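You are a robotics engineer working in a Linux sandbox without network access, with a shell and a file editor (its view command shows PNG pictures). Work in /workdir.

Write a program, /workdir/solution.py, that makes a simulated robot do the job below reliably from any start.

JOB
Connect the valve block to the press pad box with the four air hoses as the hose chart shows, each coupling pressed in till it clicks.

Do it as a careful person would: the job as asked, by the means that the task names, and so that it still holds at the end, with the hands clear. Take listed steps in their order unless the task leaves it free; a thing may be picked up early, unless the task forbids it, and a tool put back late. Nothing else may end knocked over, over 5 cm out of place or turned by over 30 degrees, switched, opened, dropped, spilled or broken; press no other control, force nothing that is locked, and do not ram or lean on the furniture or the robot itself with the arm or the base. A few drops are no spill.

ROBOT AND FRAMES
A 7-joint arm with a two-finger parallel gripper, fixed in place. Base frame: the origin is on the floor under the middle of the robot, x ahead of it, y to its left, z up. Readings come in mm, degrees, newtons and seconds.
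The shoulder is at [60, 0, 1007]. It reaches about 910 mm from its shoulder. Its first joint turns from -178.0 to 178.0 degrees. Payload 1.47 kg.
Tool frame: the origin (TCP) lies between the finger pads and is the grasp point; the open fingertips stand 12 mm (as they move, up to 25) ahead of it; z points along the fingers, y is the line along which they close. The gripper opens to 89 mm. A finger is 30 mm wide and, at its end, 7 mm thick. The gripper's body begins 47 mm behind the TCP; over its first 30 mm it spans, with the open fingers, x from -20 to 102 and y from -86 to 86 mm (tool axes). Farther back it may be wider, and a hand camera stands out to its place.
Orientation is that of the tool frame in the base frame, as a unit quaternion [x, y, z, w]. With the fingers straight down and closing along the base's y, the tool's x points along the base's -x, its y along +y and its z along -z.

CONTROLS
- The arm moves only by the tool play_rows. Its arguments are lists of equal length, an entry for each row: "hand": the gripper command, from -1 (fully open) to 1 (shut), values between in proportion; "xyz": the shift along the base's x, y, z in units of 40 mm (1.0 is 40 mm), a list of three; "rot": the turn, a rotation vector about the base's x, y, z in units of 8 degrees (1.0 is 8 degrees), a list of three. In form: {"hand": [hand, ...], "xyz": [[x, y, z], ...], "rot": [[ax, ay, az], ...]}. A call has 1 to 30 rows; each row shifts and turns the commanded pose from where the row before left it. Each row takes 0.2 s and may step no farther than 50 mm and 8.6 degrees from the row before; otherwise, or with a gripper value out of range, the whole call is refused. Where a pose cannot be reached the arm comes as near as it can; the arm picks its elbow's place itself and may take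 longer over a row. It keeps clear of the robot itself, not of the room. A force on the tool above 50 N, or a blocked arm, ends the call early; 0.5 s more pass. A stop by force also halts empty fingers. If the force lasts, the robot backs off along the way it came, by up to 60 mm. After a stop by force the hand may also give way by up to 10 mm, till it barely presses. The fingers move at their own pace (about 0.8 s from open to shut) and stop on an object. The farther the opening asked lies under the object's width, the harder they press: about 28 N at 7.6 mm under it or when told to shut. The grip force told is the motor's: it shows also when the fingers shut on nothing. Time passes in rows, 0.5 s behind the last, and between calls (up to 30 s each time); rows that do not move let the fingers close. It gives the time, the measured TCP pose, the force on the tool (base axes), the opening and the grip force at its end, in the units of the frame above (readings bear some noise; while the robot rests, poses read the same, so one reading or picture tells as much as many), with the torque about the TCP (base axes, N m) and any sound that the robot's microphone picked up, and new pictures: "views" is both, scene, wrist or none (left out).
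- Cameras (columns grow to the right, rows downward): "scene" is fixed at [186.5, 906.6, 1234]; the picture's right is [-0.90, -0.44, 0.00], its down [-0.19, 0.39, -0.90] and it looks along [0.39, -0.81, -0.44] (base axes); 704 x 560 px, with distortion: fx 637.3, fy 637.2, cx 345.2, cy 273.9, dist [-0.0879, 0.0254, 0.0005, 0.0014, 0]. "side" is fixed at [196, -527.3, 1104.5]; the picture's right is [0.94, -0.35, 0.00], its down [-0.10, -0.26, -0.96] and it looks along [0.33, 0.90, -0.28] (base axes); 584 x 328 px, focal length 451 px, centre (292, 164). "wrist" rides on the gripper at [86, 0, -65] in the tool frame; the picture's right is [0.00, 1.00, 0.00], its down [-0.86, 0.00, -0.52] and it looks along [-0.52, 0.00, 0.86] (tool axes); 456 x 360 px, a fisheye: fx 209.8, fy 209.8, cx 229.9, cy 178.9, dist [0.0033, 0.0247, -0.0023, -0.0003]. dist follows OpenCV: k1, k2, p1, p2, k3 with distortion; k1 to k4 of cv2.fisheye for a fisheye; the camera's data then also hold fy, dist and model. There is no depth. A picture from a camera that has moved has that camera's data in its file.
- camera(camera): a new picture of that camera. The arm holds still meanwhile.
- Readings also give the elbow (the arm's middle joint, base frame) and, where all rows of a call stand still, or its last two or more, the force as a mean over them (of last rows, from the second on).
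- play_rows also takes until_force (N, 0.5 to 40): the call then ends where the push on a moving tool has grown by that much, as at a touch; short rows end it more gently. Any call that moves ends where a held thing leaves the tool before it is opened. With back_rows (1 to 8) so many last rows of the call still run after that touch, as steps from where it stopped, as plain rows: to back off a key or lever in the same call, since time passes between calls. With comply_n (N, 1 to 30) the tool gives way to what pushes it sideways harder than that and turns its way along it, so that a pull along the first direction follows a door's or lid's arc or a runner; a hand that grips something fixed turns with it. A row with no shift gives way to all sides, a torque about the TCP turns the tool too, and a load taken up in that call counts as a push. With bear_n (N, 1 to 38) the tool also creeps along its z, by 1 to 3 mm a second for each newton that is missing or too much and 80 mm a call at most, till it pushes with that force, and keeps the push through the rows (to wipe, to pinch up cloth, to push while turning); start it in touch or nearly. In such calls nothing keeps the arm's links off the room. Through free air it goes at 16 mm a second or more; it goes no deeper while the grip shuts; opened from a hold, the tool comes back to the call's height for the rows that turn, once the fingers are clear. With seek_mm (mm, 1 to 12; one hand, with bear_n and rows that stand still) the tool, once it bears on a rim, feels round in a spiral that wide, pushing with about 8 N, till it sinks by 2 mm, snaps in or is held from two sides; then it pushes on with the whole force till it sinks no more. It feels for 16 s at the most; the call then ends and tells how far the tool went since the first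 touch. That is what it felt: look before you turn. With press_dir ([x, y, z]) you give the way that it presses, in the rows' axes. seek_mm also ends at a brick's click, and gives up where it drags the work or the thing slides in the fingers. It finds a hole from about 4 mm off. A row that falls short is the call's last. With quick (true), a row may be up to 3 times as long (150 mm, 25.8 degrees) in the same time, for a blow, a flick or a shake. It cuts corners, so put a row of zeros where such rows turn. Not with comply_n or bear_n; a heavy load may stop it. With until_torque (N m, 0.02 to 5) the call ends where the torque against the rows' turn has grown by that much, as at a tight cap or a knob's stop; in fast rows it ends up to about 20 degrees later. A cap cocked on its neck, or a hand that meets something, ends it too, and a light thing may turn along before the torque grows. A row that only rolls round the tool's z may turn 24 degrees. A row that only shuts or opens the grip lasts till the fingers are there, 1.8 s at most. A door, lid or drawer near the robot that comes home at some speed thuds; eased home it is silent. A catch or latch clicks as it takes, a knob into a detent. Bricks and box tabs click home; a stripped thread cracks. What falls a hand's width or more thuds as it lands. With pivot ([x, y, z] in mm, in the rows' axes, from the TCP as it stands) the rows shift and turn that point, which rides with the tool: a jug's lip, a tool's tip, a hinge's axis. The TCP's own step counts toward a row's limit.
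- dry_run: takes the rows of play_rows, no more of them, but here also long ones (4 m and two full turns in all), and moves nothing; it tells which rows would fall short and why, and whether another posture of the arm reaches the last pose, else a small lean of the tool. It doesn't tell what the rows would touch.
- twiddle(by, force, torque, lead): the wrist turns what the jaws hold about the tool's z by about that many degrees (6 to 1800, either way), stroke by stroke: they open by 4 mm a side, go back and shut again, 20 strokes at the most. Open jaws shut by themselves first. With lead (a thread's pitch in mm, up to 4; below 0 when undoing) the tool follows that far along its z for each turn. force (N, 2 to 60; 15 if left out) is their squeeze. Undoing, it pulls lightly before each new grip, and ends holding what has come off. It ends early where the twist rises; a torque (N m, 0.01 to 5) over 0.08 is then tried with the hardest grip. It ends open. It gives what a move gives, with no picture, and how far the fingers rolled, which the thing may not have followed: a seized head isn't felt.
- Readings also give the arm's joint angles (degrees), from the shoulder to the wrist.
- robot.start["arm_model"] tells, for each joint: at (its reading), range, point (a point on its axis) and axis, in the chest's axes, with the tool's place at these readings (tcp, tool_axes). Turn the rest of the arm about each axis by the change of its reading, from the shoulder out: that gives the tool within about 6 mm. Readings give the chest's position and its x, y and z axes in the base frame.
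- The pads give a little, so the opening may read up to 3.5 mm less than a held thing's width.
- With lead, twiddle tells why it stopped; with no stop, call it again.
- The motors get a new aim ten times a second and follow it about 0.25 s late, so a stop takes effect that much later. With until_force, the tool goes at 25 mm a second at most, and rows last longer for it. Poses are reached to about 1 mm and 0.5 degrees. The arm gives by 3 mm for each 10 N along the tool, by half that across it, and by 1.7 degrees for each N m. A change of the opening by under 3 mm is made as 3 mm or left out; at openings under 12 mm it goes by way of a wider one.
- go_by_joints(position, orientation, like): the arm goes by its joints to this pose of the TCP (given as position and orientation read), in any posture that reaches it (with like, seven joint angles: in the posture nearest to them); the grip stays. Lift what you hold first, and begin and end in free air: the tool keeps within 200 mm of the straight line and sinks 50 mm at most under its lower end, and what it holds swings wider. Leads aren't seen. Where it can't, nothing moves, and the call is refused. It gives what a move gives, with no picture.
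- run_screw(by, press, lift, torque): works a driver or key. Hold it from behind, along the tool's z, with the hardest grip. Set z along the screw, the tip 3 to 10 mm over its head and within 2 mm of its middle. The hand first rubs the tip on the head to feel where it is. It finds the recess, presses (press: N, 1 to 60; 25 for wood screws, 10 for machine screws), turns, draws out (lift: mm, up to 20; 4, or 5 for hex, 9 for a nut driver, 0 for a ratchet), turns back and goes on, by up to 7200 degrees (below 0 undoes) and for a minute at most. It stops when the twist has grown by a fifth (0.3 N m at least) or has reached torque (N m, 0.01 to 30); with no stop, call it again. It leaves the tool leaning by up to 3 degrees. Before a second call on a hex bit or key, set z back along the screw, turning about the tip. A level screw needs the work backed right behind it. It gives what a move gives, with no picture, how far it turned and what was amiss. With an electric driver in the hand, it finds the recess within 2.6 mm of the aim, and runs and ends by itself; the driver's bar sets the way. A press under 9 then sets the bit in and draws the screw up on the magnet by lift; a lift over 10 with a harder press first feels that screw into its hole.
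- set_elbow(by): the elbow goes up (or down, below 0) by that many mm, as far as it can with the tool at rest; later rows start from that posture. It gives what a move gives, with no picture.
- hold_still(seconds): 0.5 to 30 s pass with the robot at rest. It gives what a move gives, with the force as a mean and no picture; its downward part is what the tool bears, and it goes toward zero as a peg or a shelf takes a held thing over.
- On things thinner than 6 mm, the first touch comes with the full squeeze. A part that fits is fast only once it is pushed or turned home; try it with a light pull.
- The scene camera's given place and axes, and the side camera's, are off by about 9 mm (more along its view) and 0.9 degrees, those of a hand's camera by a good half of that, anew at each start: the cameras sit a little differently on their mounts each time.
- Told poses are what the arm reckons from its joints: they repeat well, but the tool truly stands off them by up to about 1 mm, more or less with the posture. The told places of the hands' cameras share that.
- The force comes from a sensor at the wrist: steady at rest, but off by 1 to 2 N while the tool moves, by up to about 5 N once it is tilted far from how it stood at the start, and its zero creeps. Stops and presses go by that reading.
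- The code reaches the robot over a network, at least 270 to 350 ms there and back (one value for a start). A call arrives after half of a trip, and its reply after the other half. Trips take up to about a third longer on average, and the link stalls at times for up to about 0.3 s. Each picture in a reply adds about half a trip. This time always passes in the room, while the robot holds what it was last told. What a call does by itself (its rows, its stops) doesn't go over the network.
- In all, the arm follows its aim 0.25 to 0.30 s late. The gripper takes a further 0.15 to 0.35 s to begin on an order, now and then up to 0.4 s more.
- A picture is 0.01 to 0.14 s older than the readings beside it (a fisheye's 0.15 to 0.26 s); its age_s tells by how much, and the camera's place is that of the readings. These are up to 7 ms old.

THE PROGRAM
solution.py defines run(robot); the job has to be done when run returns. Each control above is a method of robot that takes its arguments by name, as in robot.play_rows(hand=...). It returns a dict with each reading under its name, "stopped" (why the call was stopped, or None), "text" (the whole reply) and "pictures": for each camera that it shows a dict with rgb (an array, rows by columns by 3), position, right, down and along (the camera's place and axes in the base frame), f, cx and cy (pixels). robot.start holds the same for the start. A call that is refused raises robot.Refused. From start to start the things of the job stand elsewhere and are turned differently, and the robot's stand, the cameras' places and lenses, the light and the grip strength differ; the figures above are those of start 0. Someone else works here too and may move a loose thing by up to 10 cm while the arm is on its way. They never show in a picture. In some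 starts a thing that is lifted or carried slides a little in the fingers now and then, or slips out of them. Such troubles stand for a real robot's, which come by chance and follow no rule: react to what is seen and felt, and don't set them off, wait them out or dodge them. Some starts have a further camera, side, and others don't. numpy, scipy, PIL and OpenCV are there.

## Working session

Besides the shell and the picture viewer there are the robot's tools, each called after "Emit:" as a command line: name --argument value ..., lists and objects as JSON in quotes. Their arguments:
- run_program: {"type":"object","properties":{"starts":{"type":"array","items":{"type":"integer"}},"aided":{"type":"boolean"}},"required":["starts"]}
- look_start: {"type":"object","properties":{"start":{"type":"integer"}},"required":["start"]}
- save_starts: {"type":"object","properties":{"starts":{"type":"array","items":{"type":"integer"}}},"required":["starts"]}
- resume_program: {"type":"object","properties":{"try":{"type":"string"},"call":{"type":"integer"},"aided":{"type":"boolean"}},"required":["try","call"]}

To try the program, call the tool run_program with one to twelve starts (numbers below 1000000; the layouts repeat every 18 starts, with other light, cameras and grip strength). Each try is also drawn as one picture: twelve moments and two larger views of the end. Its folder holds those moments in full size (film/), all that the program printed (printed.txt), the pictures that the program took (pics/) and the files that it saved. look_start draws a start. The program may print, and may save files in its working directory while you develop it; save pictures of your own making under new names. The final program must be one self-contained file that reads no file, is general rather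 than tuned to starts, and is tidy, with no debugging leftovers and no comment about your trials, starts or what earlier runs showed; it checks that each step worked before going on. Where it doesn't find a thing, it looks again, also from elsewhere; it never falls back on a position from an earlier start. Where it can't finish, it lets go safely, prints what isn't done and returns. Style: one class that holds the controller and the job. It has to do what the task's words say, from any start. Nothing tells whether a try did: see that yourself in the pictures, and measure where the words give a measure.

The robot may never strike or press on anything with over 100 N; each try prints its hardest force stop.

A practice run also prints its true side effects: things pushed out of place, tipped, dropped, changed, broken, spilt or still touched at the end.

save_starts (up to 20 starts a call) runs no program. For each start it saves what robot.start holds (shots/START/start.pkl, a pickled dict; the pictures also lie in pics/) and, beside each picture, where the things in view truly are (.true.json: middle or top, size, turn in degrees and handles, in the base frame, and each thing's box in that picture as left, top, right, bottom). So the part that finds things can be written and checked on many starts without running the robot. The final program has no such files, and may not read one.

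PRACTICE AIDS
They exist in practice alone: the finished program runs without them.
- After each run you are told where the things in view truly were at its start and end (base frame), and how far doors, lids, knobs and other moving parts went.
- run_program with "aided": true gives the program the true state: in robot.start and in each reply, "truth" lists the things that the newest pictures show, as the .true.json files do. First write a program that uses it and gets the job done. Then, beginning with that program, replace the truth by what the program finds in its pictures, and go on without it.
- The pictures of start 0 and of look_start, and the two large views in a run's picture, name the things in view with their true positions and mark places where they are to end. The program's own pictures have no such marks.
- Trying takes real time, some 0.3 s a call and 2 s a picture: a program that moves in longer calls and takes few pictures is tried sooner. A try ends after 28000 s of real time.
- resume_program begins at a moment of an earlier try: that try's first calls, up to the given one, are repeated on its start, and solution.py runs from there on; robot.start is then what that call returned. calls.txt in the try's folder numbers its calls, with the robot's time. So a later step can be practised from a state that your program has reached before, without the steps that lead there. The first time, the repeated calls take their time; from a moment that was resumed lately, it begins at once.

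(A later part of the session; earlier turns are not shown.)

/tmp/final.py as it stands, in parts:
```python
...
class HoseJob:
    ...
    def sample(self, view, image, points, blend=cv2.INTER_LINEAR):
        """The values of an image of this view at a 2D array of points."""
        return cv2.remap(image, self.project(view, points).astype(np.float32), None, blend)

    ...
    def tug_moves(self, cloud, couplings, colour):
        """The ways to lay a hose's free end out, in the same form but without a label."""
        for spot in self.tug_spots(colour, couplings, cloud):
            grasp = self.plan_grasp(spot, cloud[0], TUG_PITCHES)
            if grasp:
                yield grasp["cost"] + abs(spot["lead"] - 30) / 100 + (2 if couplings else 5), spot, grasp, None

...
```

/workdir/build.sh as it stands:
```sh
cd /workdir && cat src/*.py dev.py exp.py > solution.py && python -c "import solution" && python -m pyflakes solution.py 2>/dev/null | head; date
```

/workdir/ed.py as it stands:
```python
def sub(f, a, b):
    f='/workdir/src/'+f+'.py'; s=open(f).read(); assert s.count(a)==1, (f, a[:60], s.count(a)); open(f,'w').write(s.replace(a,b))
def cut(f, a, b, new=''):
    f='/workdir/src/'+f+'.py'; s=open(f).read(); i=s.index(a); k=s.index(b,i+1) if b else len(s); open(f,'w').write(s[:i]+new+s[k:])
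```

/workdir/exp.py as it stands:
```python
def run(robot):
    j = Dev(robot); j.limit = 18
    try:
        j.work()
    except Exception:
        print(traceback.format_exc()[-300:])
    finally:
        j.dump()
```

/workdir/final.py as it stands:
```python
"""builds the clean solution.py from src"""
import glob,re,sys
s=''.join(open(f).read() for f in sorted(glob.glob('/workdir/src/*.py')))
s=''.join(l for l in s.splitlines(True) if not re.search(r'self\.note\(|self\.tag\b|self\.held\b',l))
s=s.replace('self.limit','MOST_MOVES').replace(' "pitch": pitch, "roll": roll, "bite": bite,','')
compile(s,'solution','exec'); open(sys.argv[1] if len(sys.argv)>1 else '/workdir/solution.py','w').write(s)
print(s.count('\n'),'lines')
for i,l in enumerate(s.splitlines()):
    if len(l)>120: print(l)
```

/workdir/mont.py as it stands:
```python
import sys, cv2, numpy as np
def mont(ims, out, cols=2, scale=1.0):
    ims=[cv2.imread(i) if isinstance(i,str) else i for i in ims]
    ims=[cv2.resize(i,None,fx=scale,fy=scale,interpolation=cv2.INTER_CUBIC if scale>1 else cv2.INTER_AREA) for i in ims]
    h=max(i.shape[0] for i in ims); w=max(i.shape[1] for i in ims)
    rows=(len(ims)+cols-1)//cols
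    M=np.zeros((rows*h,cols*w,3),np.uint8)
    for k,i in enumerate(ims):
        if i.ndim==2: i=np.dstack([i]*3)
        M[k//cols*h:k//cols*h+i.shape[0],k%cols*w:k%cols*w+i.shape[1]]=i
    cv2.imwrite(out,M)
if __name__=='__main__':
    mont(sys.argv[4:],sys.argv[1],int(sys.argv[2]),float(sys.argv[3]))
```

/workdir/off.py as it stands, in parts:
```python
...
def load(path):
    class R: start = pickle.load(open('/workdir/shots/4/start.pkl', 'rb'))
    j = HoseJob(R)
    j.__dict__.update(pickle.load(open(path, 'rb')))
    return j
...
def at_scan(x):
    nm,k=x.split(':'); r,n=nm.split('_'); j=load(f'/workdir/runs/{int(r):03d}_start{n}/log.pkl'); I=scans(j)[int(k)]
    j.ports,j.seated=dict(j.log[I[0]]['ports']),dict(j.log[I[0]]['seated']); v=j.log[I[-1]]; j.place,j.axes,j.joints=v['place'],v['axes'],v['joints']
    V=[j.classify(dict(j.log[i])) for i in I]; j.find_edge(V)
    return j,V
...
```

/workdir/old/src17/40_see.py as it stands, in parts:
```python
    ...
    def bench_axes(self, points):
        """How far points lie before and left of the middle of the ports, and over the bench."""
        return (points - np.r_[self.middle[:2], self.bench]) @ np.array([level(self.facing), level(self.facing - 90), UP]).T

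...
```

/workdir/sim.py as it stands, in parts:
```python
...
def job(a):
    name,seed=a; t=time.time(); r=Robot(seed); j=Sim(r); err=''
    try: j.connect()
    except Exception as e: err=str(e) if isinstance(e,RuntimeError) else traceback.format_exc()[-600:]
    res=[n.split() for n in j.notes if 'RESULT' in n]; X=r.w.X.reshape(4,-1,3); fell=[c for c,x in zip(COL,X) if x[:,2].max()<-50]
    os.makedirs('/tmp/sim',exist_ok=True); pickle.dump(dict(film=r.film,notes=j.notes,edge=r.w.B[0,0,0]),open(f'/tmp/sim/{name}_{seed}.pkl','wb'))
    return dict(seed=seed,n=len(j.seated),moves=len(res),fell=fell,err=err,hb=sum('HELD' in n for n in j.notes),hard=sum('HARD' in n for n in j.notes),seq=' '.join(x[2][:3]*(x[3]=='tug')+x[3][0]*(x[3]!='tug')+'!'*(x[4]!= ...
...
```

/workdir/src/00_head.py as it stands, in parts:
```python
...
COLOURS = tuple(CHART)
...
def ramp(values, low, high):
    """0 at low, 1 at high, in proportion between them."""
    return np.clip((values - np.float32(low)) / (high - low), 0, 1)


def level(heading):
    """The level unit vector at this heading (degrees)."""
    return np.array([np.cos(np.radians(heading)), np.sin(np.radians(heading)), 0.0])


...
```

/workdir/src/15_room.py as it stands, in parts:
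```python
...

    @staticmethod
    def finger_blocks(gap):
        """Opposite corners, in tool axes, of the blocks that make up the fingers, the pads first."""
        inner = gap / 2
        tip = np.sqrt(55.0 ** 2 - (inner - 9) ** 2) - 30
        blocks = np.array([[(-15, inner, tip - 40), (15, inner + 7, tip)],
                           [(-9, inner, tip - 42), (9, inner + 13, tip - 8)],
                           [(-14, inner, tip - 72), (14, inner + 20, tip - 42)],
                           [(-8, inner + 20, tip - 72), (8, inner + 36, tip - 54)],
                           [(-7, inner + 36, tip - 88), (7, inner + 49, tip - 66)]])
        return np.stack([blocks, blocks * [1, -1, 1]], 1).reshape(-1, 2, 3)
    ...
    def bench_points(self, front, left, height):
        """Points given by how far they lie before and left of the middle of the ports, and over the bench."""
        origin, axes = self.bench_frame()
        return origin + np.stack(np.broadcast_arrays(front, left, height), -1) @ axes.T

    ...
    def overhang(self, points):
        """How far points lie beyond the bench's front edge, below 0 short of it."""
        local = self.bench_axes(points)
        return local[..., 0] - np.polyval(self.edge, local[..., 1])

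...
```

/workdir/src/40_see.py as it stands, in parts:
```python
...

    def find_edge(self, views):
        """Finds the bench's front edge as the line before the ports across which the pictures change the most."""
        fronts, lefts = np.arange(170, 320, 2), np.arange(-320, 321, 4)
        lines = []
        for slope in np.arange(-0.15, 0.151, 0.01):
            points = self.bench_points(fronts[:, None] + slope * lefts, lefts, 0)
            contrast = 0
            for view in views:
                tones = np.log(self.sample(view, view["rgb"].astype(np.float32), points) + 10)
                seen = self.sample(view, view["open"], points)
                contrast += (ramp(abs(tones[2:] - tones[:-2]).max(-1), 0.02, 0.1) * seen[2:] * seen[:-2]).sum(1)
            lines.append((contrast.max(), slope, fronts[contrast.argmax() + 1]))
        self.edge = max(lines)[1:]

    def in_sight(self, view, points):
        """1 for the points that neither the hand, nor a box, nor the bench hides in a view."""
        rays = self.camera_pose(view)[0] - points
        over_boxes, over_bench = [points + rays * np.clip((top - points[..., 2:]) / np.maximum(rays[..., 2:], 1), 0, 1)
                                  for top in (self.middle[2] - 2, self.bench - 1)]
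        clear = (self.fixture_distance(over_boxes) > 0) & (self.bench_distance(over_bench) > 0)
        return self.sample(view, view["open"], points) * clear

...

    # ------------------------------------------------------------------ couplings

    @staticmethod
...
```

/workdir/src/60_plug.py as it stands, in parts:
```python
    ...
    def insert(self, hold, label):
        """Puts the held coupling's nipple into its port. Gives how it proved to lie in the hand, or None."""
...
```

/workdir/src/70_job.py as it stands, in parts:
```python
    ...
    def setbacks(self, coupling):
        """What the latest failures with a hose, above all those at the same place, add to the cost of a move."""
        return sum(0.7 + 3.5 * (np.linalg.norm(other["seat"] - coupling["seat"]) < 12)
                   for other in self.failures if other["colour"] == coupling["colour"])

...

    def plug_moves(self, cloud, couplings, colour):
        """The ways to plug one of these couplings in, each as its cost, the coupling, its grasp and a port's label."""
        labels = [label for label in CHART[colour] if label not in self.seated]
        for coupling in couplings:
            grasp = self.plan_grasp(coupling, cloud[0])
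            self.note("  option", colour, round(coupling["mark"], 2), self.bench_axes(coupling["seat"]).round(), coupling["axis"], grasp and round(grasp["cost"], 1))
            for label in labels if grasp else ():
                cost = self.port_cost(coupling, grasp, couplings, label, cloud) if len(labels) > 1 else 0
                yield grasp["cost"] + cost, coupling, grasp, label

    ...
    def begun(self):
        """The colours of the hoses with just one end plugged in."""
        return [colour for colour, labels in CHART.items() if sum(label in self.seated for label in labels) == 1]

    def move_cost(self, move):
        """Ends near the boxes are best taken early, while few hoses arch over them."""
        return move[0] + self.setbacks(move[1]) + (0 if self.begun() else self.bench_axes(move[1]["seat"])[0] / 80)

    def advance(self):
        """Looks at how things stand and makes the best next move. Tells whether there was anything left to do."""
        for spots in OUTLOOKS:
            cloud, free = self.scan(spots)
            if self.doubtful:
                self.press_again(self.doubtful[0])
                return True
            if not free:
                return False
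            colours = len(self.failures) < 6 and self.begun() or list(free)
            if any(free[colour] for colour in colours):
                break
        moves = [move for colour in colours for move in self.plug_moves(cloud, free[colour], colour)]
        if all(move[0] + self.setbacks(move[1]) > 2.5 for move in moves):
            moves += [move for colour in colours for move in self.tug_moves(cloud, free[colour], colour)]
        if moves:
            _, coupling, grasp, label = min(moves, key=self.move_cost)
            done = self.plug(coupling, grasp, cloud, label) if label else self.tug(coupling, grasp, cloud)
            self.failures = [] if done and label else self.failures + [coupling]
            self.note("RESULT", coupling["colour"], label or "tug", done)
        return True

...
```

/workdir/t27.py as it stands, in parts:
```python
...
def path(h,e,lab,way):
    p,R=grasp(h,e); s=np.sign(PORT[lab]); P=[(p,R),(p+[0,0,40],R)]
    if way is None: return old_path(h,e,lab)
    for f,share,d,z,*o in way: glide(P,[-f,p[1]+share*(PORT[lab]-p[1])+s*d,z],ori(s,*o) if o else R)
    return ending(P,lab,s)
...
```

```bash
cd /workdir && for i in $(seq 57); do test -s /tmp/o.txt && break; sleep 10; done; cat /tmp/o.txt
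```

```text
front top 21 done 0.90 moved 3 beyond>.3: 3 hang: 0 behind: 2 fell: 0
front woven 41 done 0.95 moved 142 beyond>.3: 1 hang: 1 behind: 17 fell: 0
front bottom 25 done 0.92 moved 82 beyond>.3: 1 hang: 0 behind: 10 fell: 0
rear top 25 done 0.96 moved 2 beyond>.3: 0 hang: 0 behind: 0 fell: 0
rear woven 41 done 0.93 moved 114 beyond>.3: 1 hang: 0 behind: 3 fell: 0
rear bottom 21 done 0.95 moved 63 beyond>.3: 1 hang: 0 behind: 4 fell: 0
```

```bash
cd /workdir && python - <<'EOF'
from ed import *
sub('40_see','''    # ------------------------------------------------------------------ couplings
''','''    def crossings(self, views):
        """For each hose, how many square mm of it lie across each other hose on the bench."""
        grid = self.bench_points(*np.mgrid[20:260:1.5, -420:420:1.5], 6)
        nearest = np.argmin([np.linalg.norm(grid - view["position"], axis=-1) - 1e3 * self.in_sight(view, grid)
                             for view in views], 0)
        plan = np.choose(nearest[..., None], [self.sample(view, np.float32(view["slender"]), grid) for view in views])
        plan = (plan > 0.5) & (self.overhang(grid) < -3)[..., None]
        bridged = np.zeros_like(plan)
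        for heading, steps in itertools.product(range(0, 180, 6), ((4, 6, 8), (7, 11, 15))):
            shifts = np.round(np.outer(np.outer([-1, 1], steps), level(heading)[:2])).astype(int)
            bridged |= np.all([np.roll(plan, shift, (0, 1)) for shift in shifts], 0)
        self.tag_plan = plan, bridged
        return 1.5 ** 2 * np.float32(plan.reshape(-1, 4)).T @ (bridged & ~plan).reshape(-1, 4)

    # ------------------------------------------------------------------ couplings
''')
EOF
cat > t34.py <<'EOF'
from off import *
from multiprocessing import Pool
def f(nm):
    j,views=at_scan(nm+':0'); C=j.crossings(views).astype(int); plan,br=j.tag_plan
    im=np.full(plan.shape[:2]+(3,),200,np.uint8)
    for k,c in enumerate([(0,0,255),(255,80,0),(0,200,255),(0,0,0)]): im[plan[...,k]]=c
    im[plan.any(-1)&(br&~plan).any(-1)]=(0,255,0); im=im[:,::-1].copy(); cv2.putText(im,nm,(260,14),0,.5,(0,99,0))
    return f'{nm} red {C[0,2]}/{C[2,0]} blue {C[1,3]}/{C[3,1]} other {C[[0,0,1,1,2,2,3,3],[1,3,0,2,1,3,0,2]]}',im
with Pool(2) as P: R=P.map(f,[f'17_{k}' for k in range(9,18)]+[f'16_{k}' for k in (0,1,2,3,4,6,7)])
for r in R: print(r[0])
mont([r[1] for r in R],'v/a.png',3)
EOF
python t34.py 2>&1 | tail -20
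```

```text
17_9 red 0/0 blue 13/76 other [  0   9   0   0   0   0 141  29]
17_10 red 4/0 blue 56/132 other [  0   0   0   0   0  72  24 141]
17_11 red 0/0 blue 0/36 other [ 0  0  0  0  0  4 36  4]
17_12 red 31/29 blue 13/146 other [ 0  0  0  0  0  0 54 22]
17_13 red 51/31 blue 6/114 other [ 0  0  0  0  0  0 49 40]
17_14 red 65/33 blue 2/69 other [ 0  0  0  0  0 40 49 67]
17_15 red 0/2 blue 348/229 other [ 0  0  0  0  0  0 72 85]
17_16 red 0/0 blue 0/173 other [ 0  0  0  0  0 15 45 74]
17_17 red 0/0 blue 18/114 other [ 0  0  0  0  0  0 58 56]
16_0 red 45/60 blue 81/123 other [  0   0   0   0   0  33 148  87]
16_1 red 9/6 blue 11/121 other [  0   0   0   0   0   4  69 200]
16_2 red 0/0 blue 2/108 other [  0   0   0   2 333   4  76 189]
16_3 red 47/31 blue 20/87 other [ 0  0  0  0  0  0 74 60]
16_4 red 0/0 blue 56/92 other [ 0  0  0  0  0  0 47 29]
16_6 red 168/81 blue 15/141 other [  0   2   0   0   0   4 155 182]
16_7 red 123/56 blue 20/103 other [ 0  0  0  0  0  6 78 54]
```

View /workdir/v/a.png

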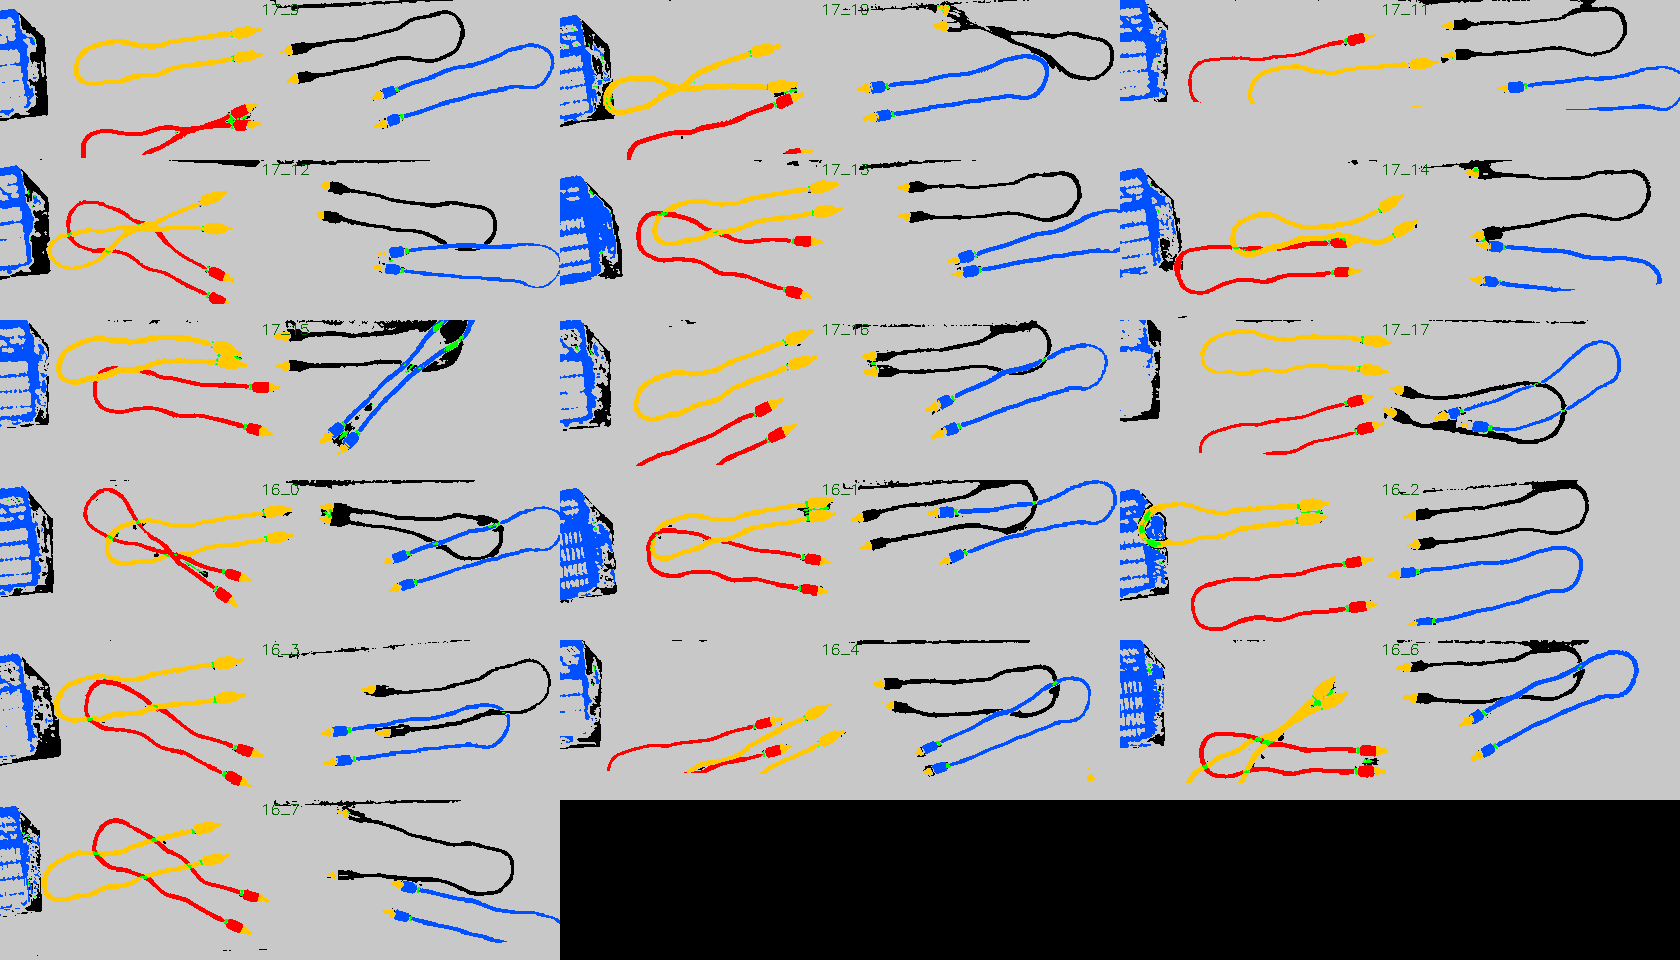

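```bash
cd /workdir && python - <<'EOF'
from ed import *
cut('40_see','''    def crossings(''','''    # ------------------------------------------------------------------ couplings''','')
sub('70_job','''    def plug_moves(''','''    @staticmethod
    def burden(cloud, colour, loose):
        """From 0 to 1, how much of the other loose hoses lies on top of this one."""
        mine = cloud[0][cloud[1] == COLOURS.index(colour)]
        others = cloud[0][np.isin(cloud[1], [COLOURS.index(other) for other in loose if other != colour])]
        pairs = cKDTree(others[:, :2]).sparse_distance_matrix(cKDTree(mine[:, :2]), 9, output_type="ndarray")
        rises = others[pairs["i"], 2] - mine[pairs["j"], 2]
        return ramp(np.sign(rises[(abs(rises) > 6) & (abs(rises) < 60)]).sum(), 800, 3000)

    def plug_moves(''')
EOF
cat > t35.py <<'EOF'
from off import *
ims=[]
for nm in [f'17_{k}' for k in range(9,18)]+[f'16_{k}' for k in (0,1,2,3,4,6,7)]:
    j,views=at_scan(nm+':0'); cloud=pickle.load(open(f'/tmp/cloud{nm}.pkl','rb'))
    print(nm,np.array(j.edge),np.array([j.burden(cloud,c,COLOURS) for c in COLOURS]))
    if nm=='17_11':
        G=j.bench_points(*np.mgrid[140:330:1.,330:-330:-1.],0); ims=[(j.sample(v,v['rgb'],G)*j.sample(v,v['open'],G)[...,None])[...,::-1].astype(np.uint8) for v in views]
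mont(ims,'v/a.png',2)
print(pickle.load(open('runs/017_start11/log.pkl','rb'))['edge'])
EOF
python t35.py
```

```text
17_9 [  0.05 244.  ] [0. 0. 0. 0.]
17_10 [  0.07 248.  ] [0. 0. 1. 0.]
17_11 [ -0.02 182.  ] [0.   0.   0.24 0.  ]
17_12 [  0.03 236.  ] [0. 0. 0. 0.]
17_13 [  0.07 238.  ] [0.  0.  0.1 0. ]
17_14 [  0.07 236.  ] [1. 0. 0. 0.]
17_15 [ -0.01 234.  ] [0. 0. 0. 1.]
17_16 [  0.01 238.  ] [0.   0.   0.12 0.  ]
17_17 [ -0.03 230.  ] [0. 0. 0. 0.]
16_0 [  0.02 240.  ] [0.   0.   0.05 0.  ]
16_1 [  0.06 232.  ] [0. 0. 0. 0.]
16_2 [  0.05 242.  ] [0.   0.   0.99 0.07]
16_3 [  0.07 248.  ] [0.41 0.   0.   0.  ]
16_4 [ -0.02 226.  ] [0. 0. 0. 0.]
16_6 [  0. 236.] [0.   0.   0.25 0.  ]
16_7 [  0.03 246.  ] [0.   0.   0.15 0.  ]
(-0.01999999999999988, 182)
```

View /workdir/v/a.png

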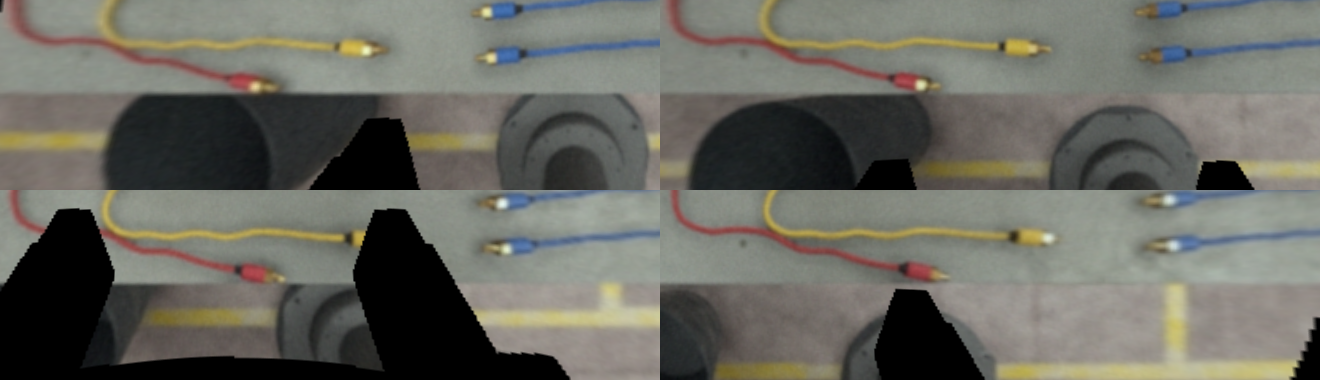

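```bash
cd /workdir && python - <<'EOF'
from ed import *
cut('40_see','''    def find_edge(''','''    def in_sight(''','''    def find_edge(self, views):
        """Finds the bench's front edge: the line across which the pictures change sharply, and not just briefly."""
        fronts, lefts = np.arange(160, 330, 2), np.arange(-320, 321, 4)
        lines = []
        for slope in np.arange(-0.15, 0.151, 0.01):
            points = self.bench_points(fronts[:, None] + slope * lefts, lefts, 0)
            contrast = 0
            for view in views:
                tones = np.log(self.sample(view, view["rgb"].astype(np.float32), points) + 10)
                seen = self.sample(view, view["open"], points)[12:]
                bare = self.sample(view, view["open"] * ~view["tinted"], points)
                change = np.minimum(abs(tones[7:-5] - tones[5:-7]), abs(tones[12:] - tones[:-12])).max(-1)
                contrast += (ramp(change, 0.02, 0.1) * seen * bare[:-12] * bare[4:-8]).sum(1)
            lines.append((contrast.max(), slope, fronts[contrast.argmax() + 6]))
            self.tag_lines = getattr(self, "tag_lines", []) + [contrast]
        self.edge = max(lines)[1:]

''')
sub('70_job','''    @staticmethod
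    def burden(cloud''','''    def burden(self, cloud''')
sub('70_job','''        mine = cloud[0][cloud[1] == COLOURS.index(colour)]
''','''        mine = cloud[0][(cloud[1] == COLOURS.index(colour)) & (abs(self.bench_axes(cloud[0])[:, 1]) < 320)]
''')
EOF
cat > t35.py <<'EOF'
from off import *
for nm in [f'17_{k}' for k in range(9,18)]+[f'16_{k}' for k in (0,1,2,3,4,6,7)]:
    j,views=at_scan(nm+':0'); cloud=pickle.load(open(f'/tmp/cloud{nm}.pkl','rb')); C=np.array(j.tag_lines).max(0); far=abs(np.arange(len(C))-C.argmax())>12
    print(nm,np.array(j.edge),int(C.max()),int(C[far].max()),np.array([j.burden(cloud,c,COLOURS) for c in COLOURS]))
EOF
python t35.py; sed -i '/tag_lines/d' src/40_see.py
```

```text
17_9 [  0.05 244.  ] 502 185 [0. 0. 0. 0.]
17_10 [  0.07 248.  ] 511 255 [0. 0. 1. 0.]
17_11 [  0. 234.] 435 356 [0.   0.   0.24 0.  ]
17_12 [  0.03 238.  ] 533 197 [0. 0. 0. 0.]
17_13 [  0.07 238.  ] 443 156 [0.  0.  0.1 0. ]
17_14 [  0.06 238.  ] 409 267 [1. 0. 0. 0.]
17_15 [ -0.01 234.  ] 534 174 [0. 0. 0. 1.]
17_16 [  0.01 238.  ] 501 146 [0.   0.   0.12 0.  ]
17_17 [ -0.02 230.  ] 560 236 [0. 0. 0. 0.]
16_0 [  0.02 240.  ] 508 142 [0.   0.   0.05 0.  ]
16_1 [  0.06 232.  ] 551 207 [0. 0. 0. 0.]
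16_2 [  0.05 242.  ] 436 190 [0. 0. 0. 0.]
16_3 [  0.07 248.  ] 529 206 [0.41 0.   0.   0.  ]
16_4 [ -0.02 226.  ] 373 171 [0. 0. 0. 0.]
16_6 [  0. 238.] 471 186 [0.   0.   0.25 0.  ]
16_7 [  0.03 246.  ] 501 169 [0.   0.   0.07 0.  ]
```

```bash
cd /workdir && python - <<'EOF'
from ed import *
sub('40_see','''            lines.append((contrast.max(), slope, fronts[contrast.argmax() + 6]))
''','''            contrast *= (200 / fronts[6:-6]) ** 1.5
            lines.append((contrast.max(), slope, fronts[contrast.argmax() + 6]))
            self.tag_lines = getattr(self, "tag_lines", []) + [contrast]
''')
sub('40_see','the line across which the pictures change sharply, and not just briefly.','the first line across which the pictures change sharply and for good.')
sub('70_job','''        mine = cloud[0][(cloud[1] == COLOURS.index(colour)) & (abs(self.bench_axes(cloud[0])[:, 1]) < 320)]
''','''        mine = cloud[0][cloud[1] == COLOURS.index(colour)]
        mine = mine[(abs(self.bench_axes(mine)[:, 1]) < 320) & (self.overhang(mine) < -15)]
''')
cut('70_job','''    def move_cost(''','''    def advance(''','''    def best_move(self, moves, cloud, loose):
        """A hose on top goes before the one under it, and ends near the boxes before hoses arch over them."""
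        burdens = {colour: self.burden(cloud, colour, loose) for colour in loose}
        costs = [cost + self.setbacks(end) for cost, end, _, _ in moves]
        delays = [2.5 * burdens[end["colour"]] + self.bench_axes(end["seat"])[0] / 80 for _, end, _, _ in moves]
        return moves[np.argmin(costs if self.begun() else np.add(costs, delays))]

''')
sub('70_job','min(moves, key=self.move_cost)','self.best_move(moves, cloud, list(free))')
EOF
python t35.py | awk '{print $0}' | tr -s ' ' | cut -c1-60 | paste - - ; sed -i '/tag_lines/d' src/40_see.py; sed -n '/def advance/,/def connect/p' src/70_job.py
```

```text
17_9 [ 0.05 244. ] 372 188 [0. 0. 0. 0.]	17_10 [ 0.07 248. ] 370 279 [0. 0. 1. 0.]
17_11 [ -0.02 180. ] 417 343 [0. 0. 0. 0.]	17_12 [ 0.03 234. ] 420 228 [0. 0. 0. 0.]
17_13 [ 0.07 238. ] 341 130 [0. 0. 0.1 0. ]	17_14 [ -0.14 178. ] 318 318 [1. 0. 0. 0.]
17_15 [ -0.01 234. ] 422 201 [0. 0. 0. 1.]	17_16 [ 0.01 238. ] 386 132 [0. 0. 0.12 0. ]
17_17 [ -0.02 230. ] 454 260 [0. 0. 0. 0.]	16_0 [ 0.02 240. ] 386 109 [0. 0. 0.05 0. ]
16_1 [ 0.06 232. ] 441 235 [0. 0. 0. 0.]	16_2 [ 0.05 242. ] 328 196 [0. 0. 0. 0.]
16_3 [ 0.07 248. ] 383 197 [0.41 0. 0. 0. ]	16_4 [ -0.02 226. ] 311 215 [0. 0. 0. 0.]
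16_6 [ 0. 238.] 363 225 [0. 0. 0.23 0. ]	16_7 [ 0.03 246. ] 367 136 [0. 0. 0.07 0. ]
    def advance(self):
        """Looks at how things stand and makes the best next move. Tells whether there was anything left to do."""
        for spots in OUTLOOKS:
            cloud, free = self.scan(spots)
            if self.doubtful:
                self.press_again(self.doubtful[0])
                return True
            if not free:
                return False
            colours = len(self.failures) < 6 and self.begun() or list(free)
            if any(free[colour] for colour in colours):
                break
        moves = [move for colour in colours for move in self.plug_moves(cloud, free[colour], colour)]
        if all(move[0] + self.setbacks(move[1]) > 2.5 for move in moves):
            moves += [move for colour in colours for move in self.tug_moves(cloud, free[colour], colour)]
        if moves:
            _, coupling, grasp, label = self.best_move(moves, cloud, list(free))
            done = self.plug(coupling, grasp, cloud, label) if label else self.tug(coupling, grasp, cloud)
            self.failures = [] if done and label else self.failures + [coupling]
            self.note("RESULT", coupling["colour"], label or "tug", done)
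        return True

    def connect(self):
```

```bash
cd /workdir && python - <<'EOF'
from ed import *
cut('40_see','''    def find_edge(''','''    def in_sight(''','''    def find_edge(self, views):
        """Finds the bench's front edge: the line across which the pictures change sharply and for good."""
        fronts, lefts = np.arange(170, 350, 2), np.arange(-320, 321, 4)
        lines = []
        for slope in np.arange(-0.15, 0.151, 0.01):
            points = self.bench_points(fronts[:, None] + slope * lefts, lefts, 0)
            contrast = 0
            for view in views:
                tones = np.log(self.sample(view, view["rgb"].astype(np.float32), points) + 10)
                seen, bare = self.sample(view, view["open"], points), self.sample(view, 1.0 - view["tinted"], points)
                change = np.min([abs(np.roll(tones, -step, 0) - tones).max(-1) for step in (2, 6, 11, 16)], 0)
                contrast += ((ramp(change, 0.02, 0.1) * seen * bare)[:-16] * seen[16:]).sum(1)
            lines.append((contrast.max(), slope, fronts[contrast.argmax() + 1]))
            self.tag_lines = getattr(self, "tag_lines", []) + [contrast]
        self.edge = max(lines)[1:]

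''')
EOF
python t35.py | awk '{print $0}' | tr -s ' ' | cut -c1-60 | paste - - ; sed -i '/tag_lines/d' src/40_see.py; python - <<'EOF'
import sys; sys.path.insert(0,'/workdir')
from off import *
j,v=at_scan('17_10:0'); c=pickle.load(open('/tmp/cloud17_10.pkl','rb')); m=c[0][c[1]==2]
for k in (0,1,3):
    o=c[0][c[1]==k]; p=cKDTree(o[:,:2]).sparse_distance_matrix(cKDTree(m[:,:2]),9,output_type='ndarray'); r=o[p['i'],2]-m[p['j'],2]; print(k,(r>6).sum(),(r<-6).sum(),np.median(j.bench_axes(m[p['j'][r>6]]),0))
EOF
```

```text
17_9 [ 0.05 244. ] 508 162 [0. 0. 0. 0.]	17_10 [ 0.07 248. ] 490 203 [0. 0. 1. 0.]
17_11 [ 0. 234.] 420 236 [0. 0. 0.19 0. ]	17_12 [ 0.04 238. ] 533 239 [0. 0. 0. 0.]
17_13 [ 0.07 238. ] 429 144 [0. 0. 0.1 0. ]	17_14 [ 0.06 236. ] 427 208 [1. 0. 0. 0.]
17_15 [ -0.01 234. ] 526 155 [0. 0. 0. 1.]	17_16 [ 0.01 238. ] 501 144 [0. 0. 0.12 0. ]
17_17 [ -0.02 230. ] 573 276 [0. 0. 0. 0.]	16_0 [ 0.02 240. ] 483 130 [0. 0. 0.05 0. ]
16_1 [ 0.06 232. ] 542 166 [0. 0. 0. 0.]	16_2 [ 0.05 242. ] 472 178 [0. 0. 0. 0.]
16_3 [ 0.07 248. ] 488 189 [0.41 0. 0. 0. ]	16_4 [ -0.01 226. ] 385 210 [0. 0. 0. 0.]
16_6 [ 0. 236.] 495 155 [0. 0. 0.23 0. ]	16_7 [ 0.03 244. ] 500 148 [0. 0. 0.07 0. ]
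0 859 160 [244.  56.   7.]
1 513 18 [152. -40.   7.]
3 3340 279 [  52. -156.    7.]
```

```bash
cd /workdir && python - <<'EOF'
from ed import *
cut('70_job','''    def burden(''','''        pairs = cKDTree(others''','''    def burden(self, cloud, colour, free):
        """From 0 to 1, how much of the other loose hoses lies on top of this one."""
        brass = cKDTree([self.middle] + [coupling["seat"] for couplings in free.values() for coupling in couplings])
        mine = cloud[0][cloud[1] == COLOURS.index(colour)]
        mine = mine[(abs(self.bench_axes(mine)[:, 1]) < 320) & (brass.query(mine)[0] > 20)]
        others = cloud[0][np.isin(cloud[1], [COLOURS.index(other) for other in free if other != colour])]
''')
sub('70_job','''def best_move(self, moves, cloud, loose)''','''def best_move(self, moves, cloud, free)''')
sub('70_job','''self.burden(cloud, colour, loose) for colour in loose''','''self.burden(cloud, colour, free) for colour in free''')
sub('70_job','self.best_move(moves, cloud, list(free))','self.best_move(moves, cloud, free)')
sub('70_job','''        if moves:
''','''        if not moves:
            moves = [move for colour in colours for move in self.tug_moves(cloud, [], colour)]
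            moves += [move for colour in free for move in self.plug_moves(cloud, free[colour], colour)]
        if moves:
''')
EOF
sed -i 's/j.limit = 18/j.limit = 24/' exp.py; sed -i 's/j.connect()/j.connect()/' sim.py; python final.py /tmp/final.py; sh build.sh && N=450 python mock.py 2>&1 | tail -12; python sim.py e 0,1,2,3; (python sim.py e 0 100 > /tmp/a.txt 2>&1 &)
```

```text
1435 lines
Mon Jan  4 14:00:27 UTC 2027
1 clicked 3 true; TOE TOE 3 WAIST 1! tug tug tug tug tug 237
mock: enough
e done 4 of 4 clean 3 fell 0 moves 8.2 hb 0.0 hard 0.0 cpu 37.4 t 1395.3
```

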